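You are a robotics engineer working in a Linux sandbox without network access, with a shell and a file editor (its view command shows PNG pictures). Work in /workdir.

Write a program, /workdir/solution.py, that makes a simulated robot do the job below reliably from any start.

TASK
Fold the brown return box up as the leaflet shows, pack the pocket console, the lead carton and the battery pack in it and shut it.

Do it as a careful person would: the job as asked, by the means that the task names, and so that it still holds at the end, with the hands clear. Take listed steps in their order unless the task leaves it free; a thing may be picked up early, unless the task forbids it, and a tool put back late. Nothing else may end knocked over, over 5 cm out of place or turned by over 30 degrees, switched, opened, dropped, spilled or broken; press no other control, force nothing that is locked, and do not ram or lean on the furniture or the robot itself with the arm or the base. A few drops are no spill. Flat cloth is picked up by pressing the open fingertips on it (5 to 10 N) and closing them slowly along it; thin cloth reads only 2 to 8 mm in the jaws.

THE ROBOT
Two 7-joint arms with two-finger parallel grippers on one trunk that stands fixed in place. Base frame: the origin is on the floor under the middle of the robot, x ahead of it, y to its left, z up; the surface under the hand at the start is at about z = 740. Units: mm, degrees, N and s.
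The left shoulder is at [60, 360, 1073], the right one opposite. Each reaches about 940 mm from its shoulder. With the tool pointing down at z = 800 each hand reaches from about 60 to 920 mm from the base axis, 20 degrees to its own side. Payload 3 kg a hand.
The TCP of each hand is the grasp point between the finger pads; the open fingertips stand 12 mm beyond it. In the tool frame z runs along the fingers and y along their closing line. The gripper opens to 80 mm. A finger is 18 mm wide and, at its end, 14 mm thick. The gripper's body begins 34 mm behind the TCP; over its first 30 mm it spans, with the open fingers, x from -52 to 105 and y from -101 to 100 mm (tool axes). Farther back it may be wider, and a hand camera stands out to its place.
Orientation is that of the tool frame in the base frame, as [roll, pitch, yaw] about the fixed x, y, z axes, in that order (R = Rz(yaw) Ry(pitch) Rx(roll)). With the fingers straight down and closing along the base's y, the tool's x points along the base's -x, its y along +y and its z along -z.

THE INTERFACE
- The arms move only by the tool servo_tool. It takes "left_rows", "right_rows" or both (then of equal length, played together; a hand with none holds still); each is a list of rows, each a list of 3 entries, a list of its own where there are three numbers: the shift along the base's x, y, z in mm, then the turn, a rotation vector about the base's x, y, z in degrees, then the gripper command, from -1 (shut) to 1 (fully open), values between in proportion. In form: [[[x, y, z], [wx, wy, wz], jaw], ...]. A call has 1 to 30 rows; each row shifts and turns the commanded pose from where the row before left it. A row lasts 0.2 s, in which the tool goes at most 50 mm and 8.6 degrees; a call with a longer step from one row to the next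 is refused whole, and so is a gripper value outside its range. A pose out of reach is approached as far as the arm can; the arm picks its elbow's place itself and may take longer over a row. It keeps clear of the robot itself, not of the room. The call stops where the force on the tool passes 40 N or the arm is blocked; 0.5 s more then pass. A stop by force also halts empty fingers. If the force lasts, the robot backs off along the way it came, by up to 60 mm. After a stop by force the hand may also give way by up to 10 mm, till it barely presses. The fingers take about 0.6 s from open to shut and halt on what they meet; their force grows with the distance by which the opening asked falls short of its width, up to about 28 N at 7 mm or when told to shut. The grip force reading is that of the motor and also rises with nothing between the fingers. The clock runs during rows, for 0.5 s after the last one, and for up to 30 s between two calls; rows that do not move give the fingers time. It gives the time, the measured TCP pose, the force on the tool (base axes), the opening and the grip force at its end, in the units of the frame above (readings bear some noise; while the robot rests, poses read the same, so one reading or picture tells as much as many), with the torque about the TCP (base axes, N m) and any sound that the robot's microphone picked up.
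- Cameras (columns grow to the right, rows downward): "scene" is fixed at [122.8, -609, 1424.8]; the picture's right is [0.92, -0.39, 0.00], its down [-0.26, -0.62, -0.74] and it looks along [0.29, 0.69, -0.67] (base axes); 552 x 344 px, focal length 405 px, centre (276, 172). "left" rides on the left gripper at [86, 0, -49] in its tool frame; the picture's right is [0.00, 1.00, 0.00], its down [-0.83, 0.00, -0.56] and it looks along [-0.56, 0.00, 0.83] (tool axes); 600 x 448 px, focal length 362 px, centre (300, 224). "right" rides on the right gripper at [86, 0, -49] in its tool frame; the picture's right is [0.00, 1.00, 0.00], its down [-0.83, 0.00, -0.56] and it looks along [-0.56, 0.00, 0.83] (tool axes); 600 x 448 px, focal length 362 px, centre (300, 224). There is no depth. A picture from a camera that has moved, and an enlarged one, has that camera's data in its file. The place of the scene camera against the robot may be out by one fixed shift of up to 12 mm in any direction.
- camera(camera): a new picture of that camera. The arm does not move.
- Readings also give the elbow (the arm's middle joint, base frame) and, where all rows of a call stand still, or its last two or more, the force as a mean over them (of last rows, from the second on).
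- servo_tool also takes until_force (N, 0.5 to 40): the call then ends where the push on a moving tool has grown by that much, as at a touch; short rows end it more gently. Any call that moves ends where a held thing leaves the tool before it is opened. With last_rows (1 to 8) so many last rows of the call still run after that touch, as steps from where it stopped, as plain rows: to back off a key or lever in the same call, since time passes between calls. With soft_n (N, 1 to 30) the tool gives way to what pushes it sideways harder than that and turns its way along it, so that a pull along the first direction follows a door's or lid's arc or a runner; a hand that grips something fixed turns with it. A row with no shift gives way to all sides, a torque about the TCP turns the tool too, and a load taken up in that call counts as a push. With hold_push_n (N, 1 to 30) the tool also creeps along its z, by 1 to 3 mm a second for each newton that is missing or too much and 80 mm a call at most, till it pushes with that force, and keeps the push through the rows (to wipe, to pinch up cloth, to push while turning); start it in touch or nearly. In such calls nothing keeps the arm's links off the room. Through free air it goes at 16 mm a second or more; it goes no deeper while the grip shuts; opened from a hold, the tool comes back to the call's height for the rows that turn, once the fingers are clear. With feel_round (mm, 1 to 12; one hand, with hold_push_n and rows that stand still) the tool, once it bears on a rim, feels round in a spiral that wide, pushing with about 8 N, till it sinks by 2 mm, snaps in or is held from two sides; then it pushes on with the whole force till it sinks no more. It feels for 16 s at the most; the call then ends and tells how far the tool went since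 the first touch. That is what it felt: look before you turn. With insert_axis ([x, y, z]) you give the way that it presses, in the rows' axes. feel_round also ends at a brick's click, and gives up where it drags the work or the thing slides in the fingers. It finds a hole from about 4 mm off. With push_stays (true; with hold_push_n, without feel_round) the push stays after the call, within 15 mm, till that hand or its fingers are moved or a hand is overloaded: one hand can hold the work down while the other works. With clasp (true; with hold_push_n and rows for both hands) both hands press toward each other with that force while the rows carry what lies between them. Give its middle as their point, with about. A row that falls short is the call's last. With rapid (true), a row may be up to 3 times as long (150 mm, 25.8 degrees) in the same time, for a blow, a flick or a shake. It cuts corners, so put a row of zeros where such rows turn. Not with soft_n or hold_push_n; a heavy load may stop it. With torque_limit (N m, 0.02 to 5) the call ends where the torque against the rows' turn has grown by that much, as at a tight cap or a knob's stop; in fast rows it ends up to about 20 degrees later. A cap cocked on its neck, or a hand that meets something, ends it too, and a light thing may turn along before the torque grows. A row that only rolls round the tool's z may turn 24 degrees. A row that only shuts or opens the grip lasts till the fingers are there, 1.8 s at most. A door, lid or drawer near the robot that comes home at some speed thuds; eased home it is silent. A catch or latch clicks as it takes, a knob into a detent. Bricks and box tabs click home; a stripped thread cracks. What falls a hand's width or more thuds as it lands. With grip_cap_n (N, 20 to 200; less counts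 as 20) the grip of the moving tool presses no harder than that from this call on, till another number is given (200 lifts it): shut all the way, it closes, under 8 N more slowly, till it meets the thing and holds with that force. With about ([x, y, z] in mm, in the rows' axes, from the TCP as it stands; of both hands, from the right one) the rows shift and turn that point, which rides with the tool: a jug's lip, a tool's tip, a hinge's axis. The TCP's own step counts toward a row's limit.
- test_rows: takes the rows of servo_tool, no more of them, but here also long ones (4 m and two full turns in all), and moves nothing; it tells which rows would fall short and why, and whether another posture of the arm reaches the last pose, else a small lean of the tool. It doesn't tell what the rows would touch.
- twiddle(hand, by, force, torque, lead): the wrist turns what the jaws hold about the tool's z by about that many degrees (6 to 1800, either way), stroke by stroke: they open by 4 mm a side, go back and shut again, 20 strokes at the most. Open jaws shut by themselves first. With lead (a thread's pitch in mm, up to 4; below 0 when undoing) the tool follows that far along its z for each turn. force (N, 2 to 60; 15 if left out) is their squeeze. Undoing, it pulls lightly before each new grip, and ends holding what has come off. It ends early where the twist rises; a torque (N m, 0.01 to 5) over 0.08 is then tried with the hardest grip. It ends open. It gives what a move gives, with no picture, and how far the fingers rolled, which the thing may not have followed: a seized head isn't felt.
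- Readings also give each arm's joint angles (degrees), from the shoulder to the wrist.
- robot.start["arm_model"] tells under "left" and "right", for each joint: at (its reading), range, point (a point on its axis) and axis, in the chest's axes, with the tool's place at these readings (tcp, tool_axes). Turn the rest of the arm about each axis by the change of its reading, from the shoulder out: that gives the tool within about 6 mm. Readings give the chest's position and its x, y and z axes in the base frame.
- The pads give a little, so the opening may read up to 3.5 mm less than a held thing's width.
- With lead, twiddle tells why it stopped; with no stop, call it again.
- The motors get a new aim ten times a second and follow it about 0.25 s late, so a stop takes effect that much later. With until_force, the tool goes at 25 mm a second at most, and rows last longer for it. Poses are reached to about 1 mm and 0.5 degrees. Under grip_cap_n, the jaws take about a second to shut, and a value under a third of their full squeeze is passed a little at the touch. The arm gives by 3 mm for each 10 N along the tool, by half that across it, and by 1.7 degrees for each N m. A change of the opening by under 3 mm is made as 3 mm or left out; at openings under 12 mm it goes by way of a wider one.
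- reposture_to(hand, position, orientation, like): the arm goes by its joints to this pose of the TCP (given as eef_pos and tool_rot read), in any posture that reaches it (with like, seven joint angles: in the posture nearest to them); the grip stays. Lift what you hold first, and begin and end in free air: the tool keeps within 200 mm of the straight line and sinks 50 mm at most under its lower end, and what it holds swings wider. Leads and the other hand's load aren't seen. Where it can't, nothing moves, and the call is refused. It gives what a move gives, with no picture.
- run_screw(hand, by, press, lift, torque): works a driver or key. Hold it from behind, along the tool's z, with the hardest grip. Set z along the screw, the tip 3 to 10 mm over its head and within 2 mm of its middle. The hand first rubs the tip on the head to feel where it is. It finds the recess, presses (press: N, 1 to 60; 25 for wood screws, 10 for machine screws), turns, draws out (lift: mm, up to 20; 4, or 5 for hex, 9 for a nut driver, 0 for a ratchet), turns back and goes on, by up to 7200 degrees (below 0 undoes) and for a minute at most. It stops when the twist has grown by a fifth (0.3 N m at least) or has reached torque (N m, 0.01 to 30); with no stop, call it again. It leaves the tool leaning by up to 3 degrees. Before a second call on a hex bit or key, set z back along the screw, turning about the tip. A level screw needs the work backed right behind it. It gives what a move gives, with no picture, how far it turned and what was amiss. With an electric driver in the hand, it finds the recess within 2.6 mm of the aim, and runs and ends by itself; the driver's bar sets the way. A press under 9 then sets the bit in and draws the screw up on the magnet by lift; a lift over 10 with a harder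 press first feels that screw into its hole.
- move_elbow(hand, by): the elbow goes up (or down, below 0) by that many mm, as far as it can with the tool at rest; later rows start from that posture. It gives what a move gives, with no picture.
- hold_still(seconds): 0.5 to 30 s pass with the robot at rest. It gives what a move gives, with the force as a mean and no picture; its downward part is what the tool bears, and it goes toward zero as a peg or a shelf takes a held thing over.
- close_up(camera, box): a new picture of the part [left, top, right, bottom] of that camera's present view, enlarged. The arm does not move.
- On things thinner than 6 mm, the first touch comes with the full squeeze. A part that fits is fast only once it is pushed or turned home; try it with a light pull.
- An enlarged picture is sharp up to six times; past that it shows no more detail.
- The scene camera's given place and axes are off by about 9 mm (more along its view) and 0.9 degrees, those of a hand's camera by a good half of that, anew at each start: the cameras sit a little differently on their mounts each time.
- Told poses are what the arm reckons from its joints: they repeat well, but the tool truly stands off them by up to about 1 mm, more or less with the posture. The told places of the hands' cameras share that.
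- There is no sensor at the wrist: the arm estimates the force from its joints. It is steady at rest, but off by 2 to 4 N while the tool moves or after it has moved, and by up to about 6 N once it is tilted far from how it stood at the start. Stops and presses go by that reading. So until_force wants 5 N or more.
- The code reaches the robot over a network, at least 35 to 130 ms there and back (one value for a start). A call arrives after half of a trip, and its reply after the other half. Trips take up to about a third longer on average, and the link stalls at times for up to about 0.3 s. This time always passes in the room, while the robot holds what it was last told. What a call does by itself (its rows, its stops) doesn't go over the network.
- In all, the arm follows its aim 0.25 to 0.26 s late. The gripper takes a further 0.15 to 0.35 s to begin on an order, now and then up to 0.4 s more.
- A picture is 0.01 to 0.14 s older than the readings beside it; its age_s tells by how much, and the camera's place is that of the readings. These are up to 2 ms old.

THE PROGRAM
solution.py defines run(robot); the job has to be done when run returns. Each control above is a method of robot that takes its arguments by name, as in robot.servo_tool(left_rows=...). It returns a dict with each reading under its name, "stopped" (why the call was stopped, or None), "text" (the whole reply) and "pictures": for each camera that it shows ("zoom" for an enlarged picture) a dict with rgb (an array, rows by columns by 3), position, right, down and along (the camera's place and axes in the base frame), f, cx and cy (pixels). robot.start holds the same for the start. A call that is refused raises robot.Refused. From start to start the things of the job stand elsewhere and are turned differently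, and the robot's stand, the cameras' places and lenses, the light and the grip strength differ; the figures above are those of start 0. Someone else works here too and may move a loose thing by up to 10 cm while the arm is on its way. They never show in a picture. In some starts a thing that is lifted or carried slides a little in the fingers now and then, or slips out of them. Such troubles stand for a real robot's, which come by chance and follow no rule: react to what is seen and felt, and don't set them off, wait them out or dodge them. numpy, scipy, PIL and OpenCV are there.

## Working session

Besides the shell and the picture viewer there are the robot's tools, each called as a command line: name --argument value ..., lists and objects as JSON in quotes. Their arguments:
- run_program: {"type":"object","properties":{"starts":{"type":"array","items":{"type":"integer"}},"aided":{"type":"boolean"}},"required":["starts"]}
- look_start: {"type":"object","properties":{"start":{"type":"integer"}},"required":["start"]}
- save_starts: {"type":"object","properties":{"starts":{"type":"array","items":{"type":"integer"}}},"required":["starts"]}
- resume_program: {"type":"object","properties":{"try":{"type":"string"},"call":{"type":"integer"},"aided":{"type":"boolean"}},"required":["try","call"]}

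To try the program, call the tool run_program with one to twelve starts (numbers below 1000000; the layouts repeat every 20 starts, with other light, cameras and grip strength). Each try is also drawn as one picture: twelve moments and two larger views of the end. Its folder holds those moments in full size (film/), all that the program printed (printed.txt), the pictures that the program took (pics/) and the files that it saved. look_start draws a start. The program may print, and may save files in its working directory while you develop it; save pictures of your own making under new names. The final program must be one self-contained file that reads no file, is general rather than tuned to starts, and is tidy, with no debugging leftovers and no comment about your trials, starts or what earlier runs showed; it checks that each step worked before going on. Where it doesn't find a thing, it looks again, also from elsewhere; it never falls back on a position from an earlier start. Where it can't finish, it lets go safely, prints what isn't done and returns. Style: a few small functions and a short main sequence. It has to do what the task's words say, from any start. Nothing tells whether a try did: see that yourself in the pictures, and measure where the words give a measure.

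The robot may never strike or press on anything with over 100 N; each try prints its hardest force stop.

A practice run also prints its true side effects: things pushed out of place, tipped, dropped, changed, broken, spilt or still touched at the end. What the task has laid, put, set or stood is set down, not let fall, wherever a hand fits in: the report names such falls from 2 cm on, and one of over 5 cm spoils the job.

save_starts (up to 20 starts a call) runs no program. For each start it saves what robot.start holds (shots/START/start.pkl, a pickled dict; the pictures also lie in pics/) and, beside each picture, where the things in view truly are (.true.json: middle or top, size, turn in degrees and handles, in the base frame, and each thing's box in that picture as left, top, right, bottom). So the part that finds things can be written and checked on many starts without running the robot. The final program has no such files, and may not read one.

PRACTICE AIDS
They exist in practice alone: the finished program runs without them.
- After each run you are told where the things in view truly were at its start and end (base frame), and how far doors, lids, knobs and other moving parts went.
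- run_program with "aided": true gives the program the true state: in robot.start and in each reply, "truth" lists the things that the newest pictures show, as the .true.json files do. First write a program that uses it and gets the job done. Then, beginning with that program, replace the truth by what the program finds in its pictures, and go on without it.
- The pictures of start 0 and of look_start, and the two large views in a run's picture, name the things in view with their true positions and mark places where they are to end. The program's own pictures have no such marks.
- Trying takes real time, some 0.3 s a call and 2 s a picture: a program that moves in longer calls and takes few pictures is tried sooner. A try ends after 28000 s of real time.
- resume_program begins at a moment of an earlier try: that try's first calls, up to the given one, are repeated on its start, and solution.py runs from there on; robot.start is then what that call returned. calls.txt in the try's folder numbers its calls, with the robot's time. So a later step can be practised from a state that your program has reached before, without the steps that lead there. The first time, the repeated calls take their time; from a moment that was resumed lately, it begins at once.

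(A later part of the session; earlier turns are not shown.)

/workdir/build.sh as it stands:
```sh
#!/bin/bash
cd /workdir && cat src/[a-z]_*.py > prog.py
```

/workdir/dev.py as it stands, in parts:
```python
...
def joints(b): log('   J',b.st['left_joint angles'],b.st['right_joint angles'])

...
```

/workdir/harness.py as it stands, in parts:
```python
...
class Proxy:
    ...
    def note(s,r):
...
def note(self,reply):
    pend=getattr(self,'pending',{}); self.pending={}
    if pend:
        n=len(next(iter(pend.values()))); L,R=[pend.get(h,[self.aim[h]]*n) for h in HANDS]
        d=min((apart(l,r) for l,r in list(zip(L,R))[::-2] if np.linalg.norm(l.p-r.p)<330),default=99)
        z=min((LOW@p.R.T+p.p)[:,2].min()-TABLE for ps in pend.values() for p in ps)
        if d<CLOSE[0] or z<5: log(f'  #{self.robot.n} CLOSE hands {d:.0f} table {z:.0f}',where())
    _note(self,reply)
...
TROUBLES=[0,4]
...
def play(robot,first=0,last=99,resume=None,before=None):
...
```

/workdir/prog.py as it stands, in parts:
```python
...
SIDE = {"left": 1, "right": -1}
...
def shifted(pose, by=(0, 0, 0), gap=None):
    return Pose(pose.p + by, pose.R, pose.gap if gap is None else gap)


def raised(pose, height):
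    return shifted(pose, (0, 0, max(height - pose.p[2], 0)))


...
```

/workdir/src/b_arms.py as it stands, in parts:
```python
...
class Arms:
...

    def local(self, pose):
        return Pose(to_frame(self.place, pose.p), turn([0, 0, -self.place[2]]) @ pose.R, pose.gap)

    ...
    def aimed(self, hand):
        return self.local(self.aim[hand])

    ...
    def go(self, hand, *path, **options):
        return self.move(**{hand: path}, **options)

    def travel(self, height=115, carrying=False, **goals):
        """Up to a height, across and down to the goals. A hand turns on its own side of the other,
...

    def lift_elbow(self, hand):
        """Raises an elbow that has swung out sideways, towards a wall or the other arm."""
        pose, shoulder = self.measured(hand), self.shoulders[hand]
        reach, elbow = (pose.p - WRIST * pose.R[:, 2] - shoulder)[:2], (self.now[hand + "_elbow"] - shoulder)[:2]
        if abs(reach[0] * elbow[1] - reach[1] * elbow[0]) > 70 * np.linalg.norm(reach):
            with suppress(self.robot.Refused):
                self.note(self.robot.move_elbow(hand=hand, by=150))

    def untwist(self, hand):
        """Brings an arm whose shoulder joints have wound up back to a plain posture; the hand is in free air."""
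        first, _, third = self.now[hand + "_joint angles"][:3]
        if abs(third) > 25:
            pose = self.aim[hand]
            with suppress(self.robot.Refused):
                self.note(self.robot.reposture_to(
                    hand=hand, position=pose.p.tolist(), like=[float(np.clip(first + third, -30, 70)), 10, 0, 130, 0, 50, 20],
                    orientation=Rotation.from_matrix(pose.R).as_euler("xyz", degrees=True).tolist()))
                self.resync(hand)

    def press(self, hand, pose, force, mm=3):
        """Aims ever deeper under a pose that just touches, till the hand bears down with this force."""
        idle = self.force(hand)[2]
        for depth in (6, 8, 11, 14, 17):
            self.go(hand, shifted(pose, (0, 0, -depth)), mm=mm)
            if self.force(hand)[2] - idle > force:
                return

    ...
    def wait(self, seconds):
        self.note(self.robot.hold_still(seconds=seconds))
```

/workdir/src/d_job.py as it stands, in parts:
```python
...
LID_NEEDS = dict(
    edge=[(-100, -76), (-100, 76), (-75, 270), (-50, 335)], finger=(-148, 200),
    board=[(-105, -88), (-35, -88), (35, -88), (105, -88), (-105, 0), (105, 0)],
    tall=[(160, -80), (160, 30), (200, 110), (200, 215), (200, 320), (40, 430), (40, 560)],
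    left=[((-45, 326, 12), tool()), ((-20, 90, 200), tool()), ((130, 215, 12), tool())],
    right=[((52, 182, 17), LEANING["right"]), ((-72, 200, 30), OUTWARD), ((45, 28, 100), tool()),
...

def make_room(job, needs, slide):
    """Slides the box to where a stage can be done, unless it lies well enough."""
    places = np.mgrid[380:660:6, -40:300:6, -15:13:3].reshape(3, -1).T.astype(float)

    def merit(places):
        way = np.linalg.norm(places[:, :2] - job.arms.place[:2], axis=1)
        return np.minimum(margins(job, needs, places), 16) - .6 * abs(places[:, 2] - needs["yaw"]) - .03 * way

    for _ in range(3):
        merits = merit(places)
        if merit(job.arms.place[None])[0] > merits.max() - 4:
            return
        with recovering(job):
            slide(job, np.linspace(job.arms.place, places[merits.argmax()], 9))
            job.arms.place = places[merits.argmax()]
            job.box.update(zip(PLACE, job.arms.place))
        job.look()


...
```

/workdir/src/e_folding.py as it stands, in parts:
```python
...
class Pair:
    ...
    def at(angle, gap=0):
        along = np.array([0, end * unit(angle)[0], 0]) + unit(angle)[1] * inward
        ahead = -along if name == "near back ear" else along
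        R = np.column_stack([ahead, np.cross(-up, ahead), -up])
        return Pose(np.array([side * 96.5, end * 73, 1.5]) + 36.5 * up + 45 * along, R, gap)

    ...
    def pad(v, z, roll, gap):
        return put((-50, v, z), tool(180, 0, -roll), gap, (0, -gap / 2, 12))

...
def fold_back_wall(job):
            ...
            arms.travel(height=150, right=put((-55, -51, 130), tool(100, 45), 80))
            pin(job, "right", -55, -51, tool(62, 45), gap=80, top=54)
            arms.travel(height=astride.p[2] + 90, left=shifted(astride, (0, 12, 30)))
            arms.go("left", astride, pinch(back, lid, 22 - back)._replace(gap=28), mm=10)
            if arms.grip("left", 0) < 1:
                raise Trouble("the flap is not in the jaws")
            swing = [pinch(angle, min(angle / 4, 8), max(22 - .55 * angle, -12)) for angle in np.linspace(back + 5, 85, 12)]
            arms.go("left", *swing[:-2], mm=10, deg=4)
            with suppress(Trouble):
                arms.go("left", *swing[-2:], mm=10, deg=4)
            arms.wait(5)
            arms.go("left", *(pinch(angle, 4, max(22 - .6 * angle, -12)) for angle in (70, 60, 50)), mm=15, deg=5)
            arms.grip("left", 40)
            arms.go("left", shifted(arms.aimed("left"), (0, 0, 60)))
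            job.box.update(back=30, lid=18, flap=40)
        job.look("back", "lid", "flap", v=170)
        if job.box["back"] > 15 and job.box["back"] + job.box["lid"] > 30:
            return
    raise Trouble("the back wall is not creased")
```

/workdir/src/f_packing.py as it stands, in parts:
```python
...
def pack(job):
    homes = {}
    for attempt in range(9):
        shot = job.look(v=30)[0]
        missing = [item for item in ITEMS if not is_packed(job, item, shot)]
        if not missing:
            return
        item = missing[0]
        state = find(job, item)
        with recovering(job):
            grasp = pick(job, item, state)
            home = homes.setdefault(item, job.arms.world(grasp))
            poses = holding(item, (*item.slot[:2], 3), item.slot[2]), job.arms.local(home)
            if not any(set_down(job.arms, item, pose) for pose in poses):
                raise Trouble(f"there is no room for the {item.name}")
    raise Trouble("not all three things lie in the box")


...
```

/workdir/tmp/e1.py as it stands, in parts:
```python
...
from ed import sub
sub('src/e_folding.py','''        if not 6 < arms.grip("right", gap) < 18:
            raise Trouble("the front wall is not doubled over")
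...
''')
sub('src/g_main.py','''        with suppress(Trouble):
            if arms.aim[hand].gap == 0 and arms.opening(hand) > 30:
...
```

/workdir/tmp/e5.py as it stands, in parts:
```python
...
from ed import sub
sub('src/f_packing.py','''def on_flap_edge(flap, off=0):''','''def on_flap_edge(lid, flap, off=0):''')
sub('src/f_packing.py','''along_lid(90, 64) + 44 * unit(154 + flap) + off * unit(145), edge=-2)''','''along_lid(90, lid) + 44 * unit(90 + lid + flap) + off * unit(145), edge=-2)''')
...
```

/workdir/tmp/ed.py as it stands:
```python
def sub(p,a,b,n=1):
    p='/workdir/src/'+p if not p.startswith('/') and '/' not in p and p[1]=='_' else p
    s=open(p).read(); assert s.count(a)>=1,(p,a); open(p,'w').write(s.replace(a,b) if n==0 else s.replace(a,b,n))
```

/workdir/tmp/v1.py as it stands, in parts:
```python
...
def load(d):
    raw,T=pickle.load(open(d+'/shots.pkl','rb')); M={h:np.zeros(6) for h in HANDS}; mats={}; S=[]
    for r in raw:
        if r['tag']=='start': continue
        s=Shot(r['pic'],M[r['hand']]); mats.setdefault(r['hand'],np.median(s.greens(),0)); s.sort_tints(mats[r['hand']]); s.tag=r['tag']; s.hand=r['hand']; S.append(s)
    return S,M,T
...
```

```bash
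cd /workdir && sed -n 405,450p runs/113_start26/calls.txt | cut -c1-260; cat runs/113_start25/log.txt | tail -30
```

```text
405 825.1 s servo_tool
406 826.9 s servo_tool
407 828.9 s servo_tool
408 833.5 s servo_tool
409 834.6 s move_elbow
410 838.2 s servo_tool
411 839.4 s servo_tool
412 842.0 s servo_tool
413 844.6 s servo_tool
414 847.2 s servo_tool
415 847.3 s camera
416 847.5 s camera
417 853.6 s servo_tool
418 853.7 s camera
419 856.5 s servo_tool
420 857.3 s servo_tool
421 857.4 s camera
422 859.0 s servo_tool
423 860.6 s servo_tool
424 862.4 s servo_tool
425 865.4 s servo_tool
426 869.3 s servo_tool
427 870.7 s move_elbow
428 871.5 s servo_tool
429 873.4 s servo_tool
430 877.0 s servo_tool
431 879.2 s servo_tool
432 881.4 s servo_tool
433 882.7 s servo_tool
434 884.9 s servo_tool
435 886.1 s servo_tool
436 889.4 s servo_tool
437 892.4 s servo_tool
438 892.5 s camera
439 892.7 s camera
440 895.0 s servo_tool
441 897.0 s servo_tool
442 897.1 s camera
443 897.3 s camera
444 904.2 s servo_tool
445 904.3 s camera
446 906.2 s servo_tool
447 910.1 s servo_tool
448 910.9 s servo_tool
449 911.0 s camera
450 912.6 s servo_tool
 #156 r:JOLT40 <pry_strip:825/catch_edge:684>
#164 top=32(24) inner=3(12)
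 #174 l:JOLT45 <roll_strip:846>
 #178 right SHORT (row 11: joint 5, 6 at its end (1 is at the shoulder); short by 3.0 mm and 3.0 degrees) <roll_strip:849>
 J (24,31,-6,132,85,48,24) (30,45,20,99,164,-33,-116) E (276,275,1302) (288,-197,1241) P (488,137,758) (417,14,781)
PRINT Looking again: the right hand fell short
 #180 right SHORT (row 2: joint 5, 6 at its end (1 is at the shoulder); short by 15.0 mm and 1.0 degrees) <let_go:1195>
 J (24,31,-6,132,85,48,23) (29,43,20,100,164,-33,-116) E (276,275,1302) (284,-201,1250) P (487,137,758) (417,12,793)
 #184 right SHORT (row 1: joint 5, 6 at its end (1 is at the shoulder); short by 30.0 mm and 0.0 degrees) <look:502>
 J (17,5,-15,141,58,58,42) (29,42,21,101,164,-33,-116) E (167,349,1381) (281,-205,1257) P (497,236,919) (416,11,801)
PRINT Looking again: the right hand fell short
 #191 right SHORT (row 2: joint 5, 6 at its end (1 is at the shoulder); short by 8.0 mm and 1.0 degrees) <look:501/let_go:1195>
 J (10,8,-21,136,50,66,37) (27,40,23,102,163,-33,-115) E (183,369,1375) (277,-212,1267) P (509,336,920) (414,10,815)
 #192 right SHORT (row 1: joint 5, 6 at its end (1 is at the shoulder); short by 19.0 mm and 0.0 degrees) <look:502>
 J (10,8,-21,136,50,66,37) (27,38,23,103,163,-33,-115) E (183,369,1375) (274,-216,1273) P (509,336,920) (414,9,823)
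PRINT Looking again: the right hand fell short
 #197 right SHORT (row 3: joint 5, 6 at its end (1 is at the shoulder); short by 15.0 mm and 1.0 degrees) <look:501/let_go:1195>
 J (12,0,-16,119,-4,85,-9) (26,37,24,104,164,-33,-115) E (142,365,1389) (270,-220,1280) P (515,403,1053) (413,8,834)
 #198 right SHORT (row 1: joint 5, 6 at its end (1 is at the shoulder); short by 26.0 mm and 1.0 degrees) <look:502>
 J (12,0,-16,119,-4,85,-9) (26,35,24,105,164,-33,-115) E (142,365,1389) (266,-224,1287) P (515,403,1053) (412,8,844)
PRINT Looking again: the right hand fell short
 #201 right SHORT (row 2: joint 5, 6 at its end (1 is at the shoulder); short by 14.0 mm and 1.0 degrees) <look:501/let_go:1195>
 J (6,2,-20,105,-8,96,-20) (25,34,25,106,164,-33,-114) E (152,378,1386) (260,-228,1295) P (527,502,1132) (410,7,855)
 #202 right SHORT (row 1: joint 5, 6 at its end (1 is at the shoulder); short by 9.0 mm and 0.0 degrees) <look:502>
 J (6,2,-20,105,-8,96,-20) (24,32,26,107,164,-33,-115) E (152,378,1386) (256,-231,1300) P (527,502,1132) (410,6,861)
PRINT Looking again: the right hand fell short
 #205 right SHORT (row 2: joint 5, 6 at its end (1 is at the shoulder); short by 14.0 mm and 1.0 degrees) <look:501/let_go:1195>
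 J (-1,12,-24,82,-8,108,-34) (24,31,26,108,164,-33,-115) E (196,395,1368) (251,-236,1307) P (540,602,1213) (409,5,872)
#205 err[  0.3 -10.5   0.8] nbe=68(85) fbe=68(82) front=45(0) top=54(24) inner=31(12)
FAILED the box is not seen clearly
```

```bash
cd /workdir && ls runs/113_start26/pics | grep png | tr '\n' ' '; ls runs/113_start26; cat tmp/mont.py; sed -n 1040,1050p prog.py
```

```text
000_left.png 000_right.png 000_scene.png 003_left.png 004_right.png 008_left.png 009_right.png 013_left.png 016_left.png 019_left.png 023_left.png 024_right.png 035_left.png 036_right.png 063_left.png 064_right.png 089_left.png 090_right.png 111_left.png 112_right.png 134_left.png 135_right.png 156_left.png 157_right.png 179_left.png 180_right.png 200_left.png 201_right.png 249_left.png 250_right.png 260_left.png 261_right.png 293_left.png 294_right.png 316_left.png 317_right.png 343_left.png 344_right.png 366_left.png 367_right.png 383_left.png 384_right.png 407_left.png 408_right.png 411_left.png 412_right.png 414_right.png 416_right.png 430_left.png 431_right.png 433_right.png 435_right.png 449_left.png 450_right.png 453_right.png 455_right.png 468_left.png 469_right.png 471_right.png 474_right.png 492_left.png 493_right.png 496_left.png 497_right.png 499_right.png 503_right.png 506_right.png 519_left.png 520_right.png 525_right.png 528_right.png 540_left.png 541_right.png 544_right.png 546_right.png 560_left.png 561_right.png 565_right.png 567_right.png 579_left.png 580_right.png 599_left.png 600_right.png 619_left.png 620_right.png 640_left.png 641_right.png 662_left.png 663_right.png calls.txt
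film
film.png
job0.pkl
job1.pkl
job10.pkl
job2.pkl
job3.pkl
job4.pkl
job5.pkl
job6.pkl
job7.pkl
job8.pkl
job9.pkl
joints.txt
log.txt
pics
printed.txt
solution.py
import sys
from PIL import Image, ImageDraw
out=sys.argv[1]; cols=int(sys.argv[2]); scale=float(sys.argv[3]); files=sys.argv[4:]
ims=[]
for f in files:
    rot=f.startswith('r:')
    f=f[2:] if rot else f
    im=Image.open(f).convert('RGB')
    if rot: im=im.rotate(180)
    im=im.resize((int(im.width*scale),int(im.height*scale)),Image.LANCZOS)
    ImageDraw.Draw(im).text((3,3),f.split('/')[-1],fill=(255,255,0))
    ims.append(im)
w=max(i.width for i in ims); h=max(i.height for i in ims)
M=Image.new('RGB',(w*cols,h*((len(ims)+cols-1)//cols)))
for k,i in enumerate(ims): M.paste(i,((k%cols)*w,(k//cols)*h))
M.save(out)


def set_down(arms, item, pose):
    """Carries the item over a pose and lowers it. Lets go only if it has come down onto that floor."""
    arms.travel(height=84, carrying=True, right=raised(shifted(pose, gap=0), 84))
    if arms.opening("right") < item.size[1] - 8:
        raise Trouble(f"the {item.name} has slipped out")
    arms.go("right", shifted(pose, (0, 0, -2), 0), mm=5, carrying=True, until_force=8)
    if arms.at("right").p[2] > pose.p[2] + 12:
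        return False
    arms.grip("right", item.size[1] + 5, grip_cap_n=200)
```

```bash
cd /workdir && P=runs/113_start26/pics; python3 tmp/mont.py tmp/m.png 3 0.8 $P/468_left.png $P/469_right.png $P/474_right.png $P/492_left.png $P/493_right.png $P/496_left.png; python3 - <<'E'
import json
for l in open('/workdir/runs/113_start26/joints.txt'):
    r=json.loads(l)
    if 420<=r[0]<=445: print(r[0],r[1],r[2],[round(x) for x in r[4]])
E
```

```text
420 servo_tool <pack:1071/pick:1032> [-26, 1, 30, 166, -1, 12, -2]
422 servo_tool <pack:1071/pick:1034> [-21, 11, 18, 164, -30, 6, 19]
423 servo_tool <pack:1071/pick:1035> [-11, 16, 7, 162, -37, 2, 25]
424 servo_tool <pack:1071/pick:1037> [-11, 16, 7, 162, -37, 2, 25]
425 servo_tool <pack:1074/<genexpr>:1074/set_down:1044/give_way:260> [-12, 16, 7, 161, -37, 3, 25]
426 servo_tool <pack:1074/<genexpr>:1074/set_down:1044> [16, 42, 30, 103, -30, 43, 57]
427 move_elbow <pack:1074/<genexpr>:1074/set_down:1044/lift_elbow:268> [35, 37, 9, 104, -8, 39, 44]
428 servo_tool <pack:1074/<genexpr>:1074/set_down:1044> [36, 38, 9, 103, -9, 40, 45]
429 servo_tool <pack:1074/<genexpr>:1074/set_down:1047> [36, 40, 8, 103, -9, 38, 45]
430 servo_tool <pack:1074/<genexpr>:1074/set_down:1044> [4, 1, 1, 166, -1, 13, -2]
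431 servo_tool <pack:1074/<genexpr>:1074/set_down:1047> [3, 12, 1, 164, -2, 4, -1]
432 servo_tool <pack:1070/let_go:1195> [3, 12, 1, 164, -2, 4, -1]
433 servo_tool <pack:1070/let_go:1196> [3, 12, 1, 164, -2, 4, -1]
434 servo_tool <pack:1070/let_go:1195> [2, -14, 3, 167, 2, 27, -4]
435 servo_tool <pack:1070/let_go:1196> [-6, -18, -6, 163, -3, 34, -17]
436 servo_tool <pack:1064/look:502> [23, -18, -17, 153, 8, 43, -88]
437 servo_tool <pack:1064/look:502> [31, -2, -8, 138, 15, 40, -78]
440 servo_tool <pack:1064/look:502> [31, -3, -8, 138, 15, 41, -77]
441 servo_tool <pack:1064/look:502> [34, 18, -2, 111, 15, 48, -78]
444 servo_tool <pack:1069/find:1016> [7, -29, -13, 153, -12, 70, -16]
```

View /workdir/tmp/m.png

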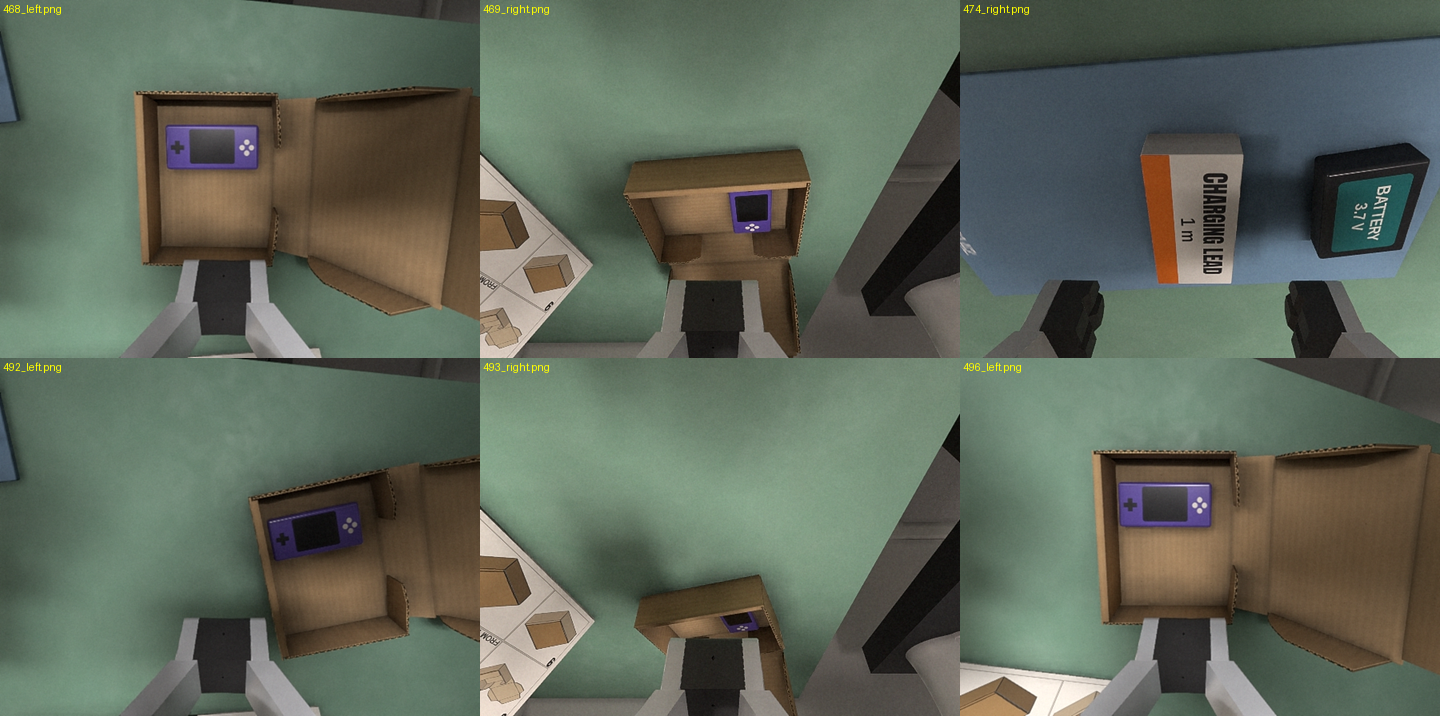

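```bash
cd /workdir && python3 - <<'E'
import json,glob,re,pickle,numpy as np
for d in sorted(glob.glob('/workdir/runs/11[23]_*')):
    rows=[json.loads(l) for l in open(d+'/joints.txt')]
    rs=[r for r in rows if 'roll_strip' in r[2]]
    try:
        b=pickle.load(open(d+'/job4.pkl','rb'))['box']
    except Exception as e: b=None
    print(d.split('_')[-1], b and [round(b[k]) for k in('x','y','yaw')], ' '.join(f"{r[4][4]:.0f}/{r[4][5]:.0f}" for r in rs if 'give_way' not in r[2])[:130])
E
sed -n 838,852p prog.py; python3 - <<'E'
import json
for l in open('/workdir/runs/113_start25/joints.txt'):
    r=json.loads(l)
    if 165<=r[0]<=179: print(r[0],r[1],r[2],[round(x) for x in r[4]],[round(x) for x in r[6]])
E
```

```text
start20 [466, 292, -12] 6/27 6/26 6/25 20/-2 19/-4 19/-9 19/-11 19/-11 11/41 12/40 11/41
start23 [575, 219, -8] -5/31 -6/30 -6/30 12/9 12/7 12/0 11/-1 11/-1 -0/41 -0/41
start24 [469, 263, -8] -1/25 -2/24 -2/24 12/-2 12/-4 12/-10 12/-11 12/-11 5/38 5/37
start27 [546, 226, -4] 3/30 2/29 2/29 25/10 26/8 26/1 25/-0 25/-0 7/40 7/39
start28 [485, 232, -4] -1/25 -1/24 -1/24 19/2 19/0 18/-7 18/-9 18/-8 6/35 6/34
start32 [495, 219, -7] 7/24 7/23 7/23 31/1 30/-1 30/-8 29/-10 29/-10 14/36 14/35
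start42 [547, 225, -2] 2/30 3/30 3/30 3/29 26/12 26/10 27/3 27/1 27/2 8/39 8/39 8/39
start59 [509, 209, -10] -3/23 -3/23 -3/22 13/-1 13/-4 13/-10 12/-12 12/-12 6/35 6/34
start25 [474, 69, -7] 12/14 12/12 12/12 78/6 84/4 104/-0 108/2 112/4 112/4 164/-33
start26 [501, 54, -2] 8/17 8/16 8/15 61/11 66/9 73/2 75/2 77/-2 77/-2 19/22 19/22
start29 [492, 194, -3] 3/23 3/23 3/22 30/4 30/1 30/-7 29/-8 29/-8 12/32 12/32 12/32
start30 [518, 77, -9] -2/17 -2/16 -2/16 32/-0 31/-4 30/-11 28/-13 28/-13 12/25 12/24 12/24
start31 [537, 215, -1] 2/29 2/29 2/28 2/28 26/12 27/10 28/3 27/1 27/1 7/38 7/37 7/36
start33 [491, 276, -2] -6/30 -6/28 -6/28 10/6 10/4 10/-2 9/-4 9/-4 -0/40 -0/39
start34 [382, -13, -2] 19/4 20/3 20/2 100/20 105/21 117/22 120/22 120/22 29/10 29/10
start35 [516, 179, -5] -1/23 -1/22 -1/22 23/3 22/1 22/-6 21/-8 21/-8 7/33 7/32
start41 [442, 38, -2] 38/14 39/13 40/12 90/24 96/25 107/24 110/25 110/25 35/19 35/19 35/19
start56 [466, 116, -2] 2/16 2/16 2/15 39/-0 38/-3 37/-12 35/-14 35/-14 16/24 16/24
start57 [450, 77, 13] 3/18 3/18 3/17 3/17 52/21 56/18 64/13 65/11 65/11 14/20 14/20 14/20 14/19
start58 [543, 206, -2] 4/28 4/28 4/28 30/11 30/9 32/2 31/1 31/1 8/37 9/37
        arms.travel(right=pad(-132, 26, 38, 80))
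        arms.go("right", pad(-80, 34, 35, 60), mm=5)
    else:
        arms.travel(right=STRIP_FINGER.pose(117, 15))
        touch_down(arms, STRIP_FINGER, 3)
        arms.go("right", *(behind_strip(*stage) for stage in (
            (2, 100), (10, 97), (20, 94), (30, 90, 5, 12), (40, 88, 12, 24), (55, 86, 20, 36), (70, 84, 25, 42),
            (85, 83, 28, 50), (100, 83, 30, 56), (120, 83, 33, 56))), mm=6, deg=3)
    arms.go("right", pad(-79, 40, 33, 40), pad(-79, 45, 35, 26), mm=4)
    arms.go("right", pad(-79, 27, 35, 26), mm=3)
    arms.wait(4)
    arms.go("right", pad(-78, 30, 24, 36), pad(-78, 28, 8, 34), pad(-78, 20, 0, 34), mm=4, deg=3)
    arms.go("right", pad(-78, 20, 0, 22), mm=3)


165 servo_tool <pin:651/give_way:260> [44, -15, -17, 154, 7, 34, -55] [71, -383, 1399]
166 servo_tool <pin:651> [44, -15, -17, 154, 7, 34, -55] [72, -382, 1399]
167 servo_tool <pin:652> [44, -15, -17, 154, 7, 34, -55] [72, -382, 1399]
168 servo_tool <pin:652> [44, -15, -17, 154, 7, 34, -55] [72, -382, 1399]
169 servo_tool <roll_strip:841> [35, 20, 0, 150, 12, 14, 30] [212, -254, 1342]
170 servo_tool <roll_strip:842/touch_down:672> [34, 21, 1, 149, 12, 12, 30] [218, -251, 1337]
171 servo_tool <roll_strip:842/touch_down:673> [34, 22, 1, 149, 12, 12, 30] [222, -248, 1334]
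172 servo_tool <roll_strip:843> [2, 26, 43, 139, 78, 6, -32] [251, -298, 1330]
173 servo_tool <roll_strip:843> [1, 32, 45, 135, 84, 4, -39] [274, -297, 1312]
174 servo_tool <roll_strip:846> [2, 34, 46, 130, 104, 0, -59] [280, -292, 1305]
175 servo_tool <roll_strip:846> [3, 32, 44, 131, 108, 2, -63] [276, -292, 1309]
176 servo_tool <roll_strip:847> [6, 34, 40, 129, 112, 4, -68] [281, -283, 1301]
177 hold_still <roll_strip:848/wait:294> [6, 34, 40, 129, 112, 4, -68] [281, -282, 1300]
178 servo_tool <roll_strip:849> [30, 45, 20, 99, 164, -33, -116] [288, -197, 1241]
179 servo_tool <let_go:1192> [30, 45, 20, 99, 164, -32, -116] [288, -198, 1242]
```

```bash
cd /workdir && cat tmp/ed.py && python3 - <<'E'
import sys; sys.path.insert(0,'tmp')
from ed import sub
sub('src/b_arms.py','''        if abs(reach[0] * elbow[1] - reach[1] * elbow[0]) > 70 * np.linalg.norm(reach):
            with suppress(self.robot.Refused):
                self.note(self.robot.move_elbow(hand=hand, by=150))
''','''        if abs(reach[0] * elbow[1] - reach[1] * elbow[0]) > slack * np.linalg.norm(reach):
            with suppress(self.robot.Refused):
                self.note(self.robot.move_elbow(hand=hand, by=150))
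''')
sub('src/b_arms.py','def lift_elbow(self, hand):','def lift_elbow(self, hand, slack=70):')
sub('src/b_arms.py','''        """Brings an arm whose shoulder joints have wound up back to a plain posture; the hand is in free air."""
        first, _, third = self.now[hand + "_joint angles"][:3]
        if abs(third) > 25:
''','''        """Brings an arm whose joints have wound up back to a plain posture; the hand is in free air."""
        first, _, third, _, fifth = self.joints(hand)[:5]
        if abs(third) > 25 or abs(fifth) > 135:
''')
sub('src/b_arms.py','''    def local(self, pose):''','''    def joints(self, hand):
        return self.now[hand + "_joint angles"]

    def local(self, pose):''')
sub('src/b_arms.py','''    def press(self, hand, pose, force, mm=3):''','''    def rise(self, hand, height):
        """Takes a hand straight up; with a wrist at its stop that goes only bit by bit."""
        for _ in range(15):
            with suppress(Trouble):
                self.go(hand, raised(self.aimed(hand), height), mm=15)
            if self.now["stopped"] or self.at(hand).p[2] > height - 5:
                return

    def press(self, hand, pose, force, mm=3):''')
sub('src/g_main.py','''        with suppress(Trouble):
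            up = raised(shifted(arms.aimed(hand), (0, 0, 50)), 150)
            arms.go(hand, up, mm=15)
            arms.go(hand, shifted(up, (0, SIDE[hand] * 100, 30)))
        if arms.at(hand).p[2] > 140:
            arms.untwist(hand)
''','''        arms.rise(hand, np.clip(arms.at(hand).p[2] + 50, 160, 260))
        if arms.at(hand).p[2] > 140:
            arms.untwist(hand)
            with suppress(Trouble):
                outward = np.clip(380 - SIDE[hand] * arms.aim[hand].p[1], -15, 100)
                arms.go(hand, shifted(arms.aimed(hand), (0, SIDE[hand] * outward, 20)))
''')
sub('src/e_folding.py','''    arms.wait(4)
    arms.go("right", pad(-78, 30, 24, 36)''','''    arms.wait(4)
    if arms.joints("right")[4] > 55:  # a straight wrist, turned so far, would flip over as the hand rights itself
        arms.lift_elbow("right", slack=0)
    arms.go("right", pad(-78, 30, 24, 36)''')
sub('src/d_job.py','def make_room(job, needs, slide):','def make_room(job, needs, slide, slack=4):')
sub('src/d_job.py','merits.max() - 4:','merits.max() - slack:')
sub('src/f_packing.py','''    arms.travel(height=84, carrying=True, right=raised(shifted(pose, gap=0), 84))
''','''    arms.travel(height=105, carrying=True, right=raised(shifted(pose, gap=0), 105))
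''')
sub('src/f_packing.py','''        if not missing:
            return
''','''        make_room(job, LID_NEEDS, slide_tray, slack=25)
        if not missing:
            return
''')
E
./build.sh; cat > solution.py <<'E'
import sys; sys.path.insert(0,'/workdir')
from harness import *
def run(robot):
    TROUBLES[1]=9
    play(robot,4,5,resume='113_start25')
E
```

```text
def sub(p,a,b,n=1):
    p='/workdir/src/'+p if not p.startswith('/') and '/' not in p and p[1]=='_' else p
    s=open(p).read(); assert s.count(a)>=1,(p,a); open(p,'w').write(s.replace(a,b) if n==0 else s.replace(a,b,n))
```

resume_program --try "113_start25" --call 145 --aided true

```text
start 25: the program ran to its end; ended at 427 s after 63 calls; force stops 0; side effects: none; picture: runs/114_start25/film.png
truly, at the start (base frame, mm): brown return box middle [469.0, 63.0, 741.0], turned -12.0 degrees; pocket console middle [431.0, -269.0, 757.0], turned -72.0 degrees; brown return box inside top [469.0, 65.0, 743.0], turned -12.0 degrees; lead carton middle [518.0, -245.0, 758.0], turned -79.0 degrees; battery pack middle [600.0, -223.0, 756.0], turned -69.0 degrees; box leaflet middle [797.0, 230.0, 873.0], turned -75.0 degrees; brown return box right lid wing middle [621.0, 238.0, 741.0], turned to 0.0 degrees (shut 90.0, open 0.0); brown return box right back ear middle [610.0, 137.0, 741.0], turned to 0.0 degrees (shut 90.0, open 0.0); order board middle [508.0, -248.0, 744.0], turned -75.0 degrees; yellow cloth middle [749.0, -313.0, 766.0], its own corners [[750.0, -331.0, 741.0], [741.0, -208.0, 741.0], [727.0, -393.0, 755.0], [770.0, -427.0, 741.0]], 20% lying open; brown return box lid middle [511.0, 258.0, 741.0], turned to 0.0 degrees (shut 90.0, open 0.0); red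 power lead middle [577.0, -524.0, 743.0]; brown return box back wall middle [491.0, 163.0, 741.0], turned to -0.0 degrees (shut 90.0, open 0.0); red power plug middle [690.0, -500.0, 746.0], turned -90.0 degrees; brown return box right side middle [589.0, 38.0, 741.0], turned to 0.0 degrees (shut 90.0, open 0.0); brown return box lid flap middle [530.0, 349.0, 741.0], turned to 0.0 degrees (shut 90.0, open 0.0)
truly, at the end (base frame, mm): brown return box middle [478.0, 70.0, 742.0], turned -6.0 degrees; pocket console middle [431.0, -269.0, 757.0], turned -72.0 degrees; brown return box inside top [478.0, 72.0, 743.0], turned -6.0 degrees; lead carton middle [518.0, -245.0, 758.0], turned -79.0 degrees; battery pack middle [600.0, -223.0, 756.0], turned -69.0 degrees; brown return box wall top middle [470.0, -3.0, 792.0], turned to 92.4 degrees (shut 90.0, open 0.0); brown return box front wall middle [469.0, -6.0, 767.0], turned to 89.4 degrees (shut 90.0, open 0.0); brown return box inner wall middle [470.0, 1.0, 767.0], turned to 86.8 degrees (shut 90.0, open 0.0); brown return box left front ear middle [403.0, 5.0, 767.0], turned to 89.6 degrees (shut 90.0, open 0.0); brown return box left back ear middle [419.0, 154.0, 767.0], turned to 83.2 degrees (shut 90.0, open 0.0); brown return box right back ear middle [555.0, 140.0, 767.0], turned to 81.9 degrees (shut 90.0, open 0.0); brown return box left side middle [382.0, 81.0, 767.0], turned to 89.5 degrees (shut 90.0, open 0.0); order board middle [508.0, -248.0, 744.0], turned -75.0 degrees; brown return box back wall middle [489.0, 172.0, 742.0], turned to -0.1 degrees (shut 90.0, open 0.0); brown return box right side middle [574.0, 60.0, 767.0], turned to 89.5 degrees (shut 90.0, open 0.0); brown return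 box lid middle [500.0, 268.0, 741.0], turned to 0.1 degrees (shut 90.0, open 0.0)
truly, parts that move: brown return box right lid wing turns from 90 (shut) to 0 (open) degrees: 0 at the start, 0 to 0.4 on the way, 0.4 at the end; brown return box right back ear turns from 90 (shut) to 0 (open) degrees: 0 at the start, -54.4 to 145.7 on the way, 81.9 at the end; brown return box lid turns from 90 (shut) to 0 (open) degrees: 0 at the start, -0.1 to 1.2 on the way, 0.1 at the end; brown return box back wall turns from 90 (shut) to 0 (open) degrees: -0 at the start, -1.5 to 0.4 on the way, -0.1 at the end; brown return box right side turns from 90 (shut) to 0 (open) degrees: 0 at the start, 0 to 153.5 on the way, 89.5 at the end; brown return box lid flap turns from 90 (shut) to 0 (open) degrees: 0 at the start, 0 to 0 on the way, 0 at the end; brown return box left back ear turns from 90 (shut) to 0 (open) degrees: 0 at the start, -27.6 to 145 on the way, 83.2 at the end; brown return box left lid wing turns from 90 (shut) to 0 (open) degrees: 0 at the start, 0 to 0 on the way, 0 at the end
```

```bash
cd /workdir && ./ll 1; python3 - <<'E'
import json
for l in open('/workdir/runs/114_start25/joints.txt'):
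    r=json.loads(l)
    if 'roll_strip' in r[2] or 'hover' in r[2]: print(r[0],r[1],r[2],[round(x) for x in r[4]],[round(x) for x in r[6]])
E
```

```text
#### 114_start25
|=4 @146|#163 (477,70,-7) ns=85 fs=91 top=32(17)|#208 ns=90 front=89 top=92(88) inner=87(92)
=5 @208|
167 servo_tool <roll_strip:852> [35, 20, 0, 149, 12, 14, 30] [212, -255, 1342]
168 servo_tool <roll_strip:853/touch_down:683> [36, 21, 0, 149, 11, 13, 31] [217, -249, 1337]
169 servo_tool <roll_strip:853/touch_down:684> [35, 22, 0, 149, 11, 13, 31] [220, -247, 1334]
170 servo_tool <roll_strip:854> [2, 26, 42, 139, 77, 7, -31] [250, -298, 1331]
171 servo_tool <roll_strip:854> [1, 32, 45, 135, 82, 4, -38] [274, -297, 1312]
172 servo_tool <roll_strip:857> [3, 32, 44, 131, 108, 2, -63] [274, -292, 1310]
173 servo_tool <roll_strip:858> [6, 33, 40, 129, 112, 4, -68] [279, -283, 1302]
174 hold_still <roll_strip:859/wait:305> [6, 34, 40, 129, 112, 4, -68] [280, -282, 1302]
175 move_elbow <roll_strip:861/lift_elbow:271> [21, 28, 26, 131, 110, 12, -60] [249, -251, 1316]
176 servo_tool <roll_strip:862> [69, 30, -20, 130, 25, 23, 36] [167, -159, 1307]
177 servo_tool <roll_strip:863> [68, 30, -19, 132, 25, 22, 35] [168, -162, 1309]
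178 servo_tool <roll_strip:863> [68, 30, -19, 132, 26, 22, 35] [169, -161, 1308]
180 servo_tool <seat_tabs:887/hover:872> [67, 30, -18, 132, 26, 20, 34] [173, -160, 1305]
181 servo_tool <seat_tabs:887/hover:873> [67, 30, -18, 132, 26, 21, 34] [172, -160, 1305]
192 servo_tool <seat_tabs:894/press_and_rock:882/hover:872> [67, 30, -18, 132, 26, 21, 34] [172, -161, 1306]
201 servo_tool <seat_tabs:897/press_and_rock:882/hover:872> [65, 30, -17, 132, 25, 21, 34] [176, -164, 1307]
```

```bash
cd /workdir && ./build.sh && cp prog.py tmp/good_115.py && cp prog.py solution.py && python3 -m pyflakes solution.py; python3 -c "import solution; print('ok')"; wc -l solution.py
```

```text
ok
1239 solution.py
python3.13: No module named pyflakes
```

run_program --starts '[65,66,74,77,61,70,76,60,62,63]' --aided false

```text
start 65: the program ran to its end; ended at 1000 s after 501 calls; force stops 0; side effects: none; picture: runs/115_start65/film.png
truly, at the start (base frame, mm): brown return box middle [469.0, 63.0, 741.0], turned -12.0 degrees; pocket console middle [431.0, -269.0, 757.0], turned -72.0 degrees; brown return box inside top [469.0, 65.0, 743.0], turned -12.0 degrees; lead carton middle [518.0, -245.0, 758.0], turned -79.0 degrees; battery pack middle [600.0, -223.0, 756.0], turned -69.0 degrees; brown return box right back ear middle [610.0, 137.0, 741.0], turned to 0.0 degrees (shut 90.0, open 0.0); brown return box back wall middle [491.0, 163.0, 741.0], turned to -0.0 degrees (shut 90.0, open 0.0); brown return box right lid wing middle [621.0, 238.0, 741.0], turned to 0.0 degrees (shut 90.0, open 0.0); brown return box lid middle [511.0, 258.0, 741.0], turned to 0.0 degrees (shut 90.0, open 0.0); box leaflet middle [797.0, 230.0, 873.0], turned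 -75.0 degrees; brown return box right side middle [589.0, 38.0, 741.0], turned to 0.0 degrees (shut 90.0, open 0.0); brown return box lid flap middle [530.0, 349.0, 741.0], turned to 0.0 degrees (shut 90.0, open 0.0); brown return box left back ear middle [371.0, 188.0, 741.0], turned to 0.0 degrees (shut 90.0, open 0.0); brown return box left lid wing middle [403.0, 285.0, 741.0], turned to 0.0 degrees (shut 90.0, open 0.0); order board middle [508.0, -248.0, 744.0], turned -75.0 degrees; brown return box left side middle [350.0, 89.0, 741.0], turned to 0.0 degrees (shut 90.0, open 0.0)
truly, at the end (base frame, mm): brown return box middle [466.0, 73.0, 741.0], turned 6.0 degrees; brown return box wall top middle [473.0, 0.0, 792.0], turned to 94.8 degrees (shut 90.0, open 0.0); brown return box lid middle [465.0, 80.0, 791.0], turned to 93.7 degrees (shut 90.0, open 0.0); brown return box front wall middle [473.0, -4.0, 767.0], turned to 89.5 degrees (shut 90.0, open 0.0); brown return box inner wall middle [473.0, 3.0, 767.0], turned to 84.3 degrees (shut 90.0, open 0.0); brown return box lid flap middle [472.0, 8.0, 768.0], turned to 86.0 degrees (shut 90.0, open 0.0); order board middle [508.0, -248.0, 744.0], turned -75.0 degrees; brown return box back wall middle [458.0, 150.0, 767.0], turned to 87.6 degrees (shut 90.0, open 0.0); brown return box left lid wing middle [374.0, 68.0, 771.0], turned to 91.2 degrees (shut 90.0, open 0.0); brown return box right lid wing middle [557.0, 86.0, 771.0], turned to 90.3 degrees (shut 90.0, open 0.0); brown return box left side middle [370.0, 63.0, 767.0], turned to 89.8 degrees (shut 90.0, open 0.0); brown return box right side middle [562.0, 82.0, 767.0], turned to 89.8 degrees (shut 90.0, open 0.0); yellow cloth middle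 [749.0, -313.0, 766.0], its own corners [[750.0, -331.0, 741.0], [741.0, -208.0, 741.0], [727.0, -393.0, 755.0], [770.0, -427.0, 741.0]], 20% lying open; box leaflet middle [797.0, 230.0, 873.0], turned -75.0 degrees
truly, parts that move: brown return box right back ear turns from 90 (shut) to 0 (open) degrees: 0 at the start, -55 to 145.4 on the way, 89.5 at the end; brown return box back wall turns from 90 (shut) to 0 (open) degrees: -0 at the start, -1.1 to 90.5 on the way, 87.6 at the end; brown return box right lid wing turns from 90 (shut) to 0 (open) degrees: 0 at the start, 0 to 159.1 on the way, 90.3 at the end; brown return box lid turns from 90 (shut) to 0 (open) degrees: 0 at the start, -0.2 to 93.7 on the way, 93.7 at the end; brown return box right side turns from 90 (shut) to 0 (open) degrees: 0 at the start, 0 to 154.2 on the way, 89.8 at the end; brown return box lid flap turns from 90 (shut) to 0 (open) degrees: 0 at the start, 0 to 110.5 on the way, 86 at the end; brown return box left back ear turns from 90 (shut) to 0 (open) degrees: 0 at the start, -26.2 to 145.4 on the way, 89.5 at the end; brown return box left lid wing turns from 90 (shut) to 0 (open) degrees: 0 at the start, 0 to 156.6 on the way, 91.2 at the end
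The box is folded, packed and shut.

start 66: the program ran to its end; ended at 1012 s after 488 calls; force stops 2, the hardest at 40 N; side effects: none; picture: runs/115_start66/film.png
truly, at the start (base frame, mm): brown return box middle [492.0, 3.0, 741.0], turned 4.0 degrees; pocket console middle [436.0, -417.0, 757.0], turned 14.0 degrees; brown return box inside top [492.0, 5.0, 743.0], turned 4.0 degrees; lead carton middle [418.0, -329.0, 758.0], turned 7.0 degrees; battery pack middle [401.0, -245.0, 756.0], turned 17.0 degrees; brown return box right side middle [614.0, 12.0, 741.0], turned to 0.0 degrees (shut 90.0, open 0.0); brown return box front wall middle [499.0, -99.0, 741.0], turned to -0.0 degrees (shut 90.0, open 0.0); brown return box right front ear middle [621.0, -90.0, 741.0], turned to -0.0 degrees (shut 90.0, open 0.0); brown return box wall top middle [501.0, -128.0, 741.0], turned to -0.0 degrees (shut 90.0, open 0.0); brown return box back wall middle [485.0, 105.0, 741.0], turned to -0.0 degrees (shut 90.0, open 0.0); brown return box right back ear middle [606.0, 113.0, 741.0], turned to 0.0 degrees (shut 90.0, open 0.0); brown return box inner wall middle [503.0, -156.0, 741.0], turned to -0.0 degrees (shut 90.0, open 0.0); brown return box left side middle [370.0, -6.0, 741.0], turned to 0.0 degrees (shut 90.0, open 0.0); brown return box left front ear middle [378.0, -108.0, 741.0], turned to -0.0 degrees (shut 90.0, open 0.0); brown return box left back ear middle [363.0, 96.0, 741.0], turned to 0.0 degrees (shut 90.0, open 0.0); brown return box lid middle [477.0, 202.0, 741.0], turned to 0.0 degrees (shut 90.0, open 0.0)
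truly, at the end (base frame, mm): brown return box inside top [508.0, 42.0, 743.0], turned 5.0 degrees; brown return box wall top middle [515.0, -33.0, 792.0], turned to 93.1 degrees (shut 90.0, open 0.0); brown return box lid middle [508.0, 47.0, 790.0], turned to 94.1 degrees (shut 90.0, open 0.0); brown return box front wall middle [515.0, -36.0, 767.0], turned to 89.5 degrees (shut 90.0, open 0.0); brown return box inner wall middle [515.0, -29.0, 767.0], turned to 86.1 degrees (shut 90.0, open 0.0); brown return box lid flap middle [514.0, -24.0, 767.0], turned to 85.6 degrees (shut 90.0, open 0.0); brown return box back wall middle [501.0, 118.0, 767.0], turned to 87.6 degrees (shut 90.0, open 0.0); brown return box left lid wing middle [417.0, 37.0, 771.0], turned to 91.0 degrees (shut 90.0, open 0.0); brown return box right lid wing middle [600.0, 53.0, 771.0], turned to 89.8 degrees (shut 90.0, open 0.0); brown return box left side middle [412.0, 32.0, 767.0], turned to 89.6 degrees (shut 90.0, open 0.0); brown return box right side middle [605.0, 49.0, 767.0], turned to 89.6 degrees (shut 90.0, open 0.0); order board middle [420.0, -339.0, 744.0], turned 12.0 degrees; box leaflet middle [874.0, 36.0, 873.0], turned -80.0 degrees
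truly, parts that move: brown return box right side turns from 90 (shut) to 0 (open) degrees: 0 at the start, 0 to 154.2 on the way, 89.6 at the end; brown return box front wall turns from 90 (shut) to 0 (open) degrees: -0 at the start, -0.7 to 90.5 on the way, 89.5 at the end; brown return box right front ear turns from 90 (shut) to 0 (open) degrees: -0 at the start, -57 to 144.7 on the way, 89.6 at the end; brown return box wall top turns from 90 (shut) to 0 (open) degrees: -0 at the start, -0.1 to 94.8 on the way, 93.1 at the end; brown return box back wall turns from 90 (shut) to 0 (open) degrees: -0 at the start, -1.2 to 90.5 on the way, 87.6 at the end; brown return box right back ear turns from 90 (shut) to 0 (open) degrees: 0 at the start, -55.5 to 145.5 on the way, 89.4 at the end; brown return box inner wall turns from 90 (shut) to 0 (open) degrees: -0 at the start, -0 to 109 on the way, 86.1 at the end; brown return box left side turns from 90 (shut) to 0 (open) degrees: 0 at the start, 0 to 148.1 on the way, 89.6 at the end
Looking again: the front wall is not doubled over
The box is folded, packed and shut.

start 74: the program ran to its end; ended at 1127 s after 541 calls; force stops 7, the hardest at 87 N; side effects: none; picture: runs/115_start74/film.png
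truly, at the start (base frame, mm): brown return box middle [445.0, 69.0, 741.0], turned 27.0 degrees; pocket console middle [549.0, -270.0, 757.0], turned -177.0 degrees; brown return box inside top [444.0, 71.0, 743.0], turned 27.0 degrees; lead carton middle [549.0, -360.0, 758.0], turned 176.0 degrees; battery pack middle [549.0, -445.0, 756.0], turned -174.0 degrees; brown return box front wall middle [491.0, -22.0, 741.0], turned to -0.0 degrees (shut 90.0, open 0.0); brown return box right side middle [554.0, 124.0, 741.0], turned to 0.0 degrees (shut 90.0, open 0.0); brown return box wall top middle [504.0, -48.0, 741.0], turned to -0.0 degrees (shut 90.0, open 0.0); brown return box back wall middle [399.0, 161.0, 741.0], turned to -0.0 degrees (shut 90.0, open 0.0); brown return box right front ear middle [600.0, 32.0, 741.0], turned to -0.0 degrees (shut 90.0, open 0.0); brown return box inner wall middle [517.0, -73.0, 741.0], turned to -0.0 degrees (shut 90.0, open 0.0); brown return box right back ear middle [508.0, 215.0, 741.0], turned to 0.0 degrees (shut 90.0, open 0.0); brown return box left side middle [336.0, 14.0, 741.0], turned to 0.0 degrees (shut 90.0, open 0.0); brown return box left front ear middle [382.0, -77.0, 741.0], turned to -0.0 degrees (shut 90.0, open 0.0); box leaflet middle [731.0, 131.0, 873.0], turned -87.0 degrees; brown return box left back ear middle [290.0, 105.0, 741.0], turned to 0.0 degrees (shut 90.0, open 0.0)
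truly, at the end (base frame, mm): brown return box middle [455.0, -115.0, 741.0], turned 7.0 degrees; pocket console middle [416.0, -118.0, 752.0], turned -82.0 degrees; brown return box inside top [455.0, -113.0, 743.0], turned 7.0 degrees; lead carton middle [490.0, -74.0, 753.0], turned -173.0 degrees; battery pack middle [496.0, -127.0, 751.0], turned -83.0 degrees; brown return box lid flap middle [431.0, 72.0, 913.0], turned to 29.9 degrees (shut 90.0, open 0.0); brown return box lid middle [435.0, 39.0, 829.0], turned to 33.5 degrees (shut 90.0, open 0.0); brown return box left lid wing middle [346.0, 12.0, 841.0], turned to 90.7 degrees (shut 90.0, open 0.0); brown return box right lid wing middle [529.0, 36.0, 841.0], turned to 87.7 degrees (shut 90.0, open 0.0); brown return box wall top middle [465.0, -188.0, 792.0], turned to 94.1 degrees (shut 90.0, open 0.0); order board middle [549.0, -349.0, 744.0], turned -180.0 degrees; brown return box front wall middle [465.0, -191.0, 767.0], turned to 89.5 degrees (shut 90.0, open 0.0); brown return box back wall middle [442.0, -16.0, 754.0], turned to 28.4 degrees (shut 90.0, open 0.0); brown return box inner wall middle [464.0, -184.0, 767.0], turned to 85.1 degrees (shut 90.0, open 0.0); brown return box left front ear middle [398.0, -196.0, 767.0], turned to 89.6 degrees (shut 90.0, open 0.0); brown return box left back ear middle [377.0, -48.0, 767.0], turned to 84.4 degrees (shut 90.0, open 0.0)
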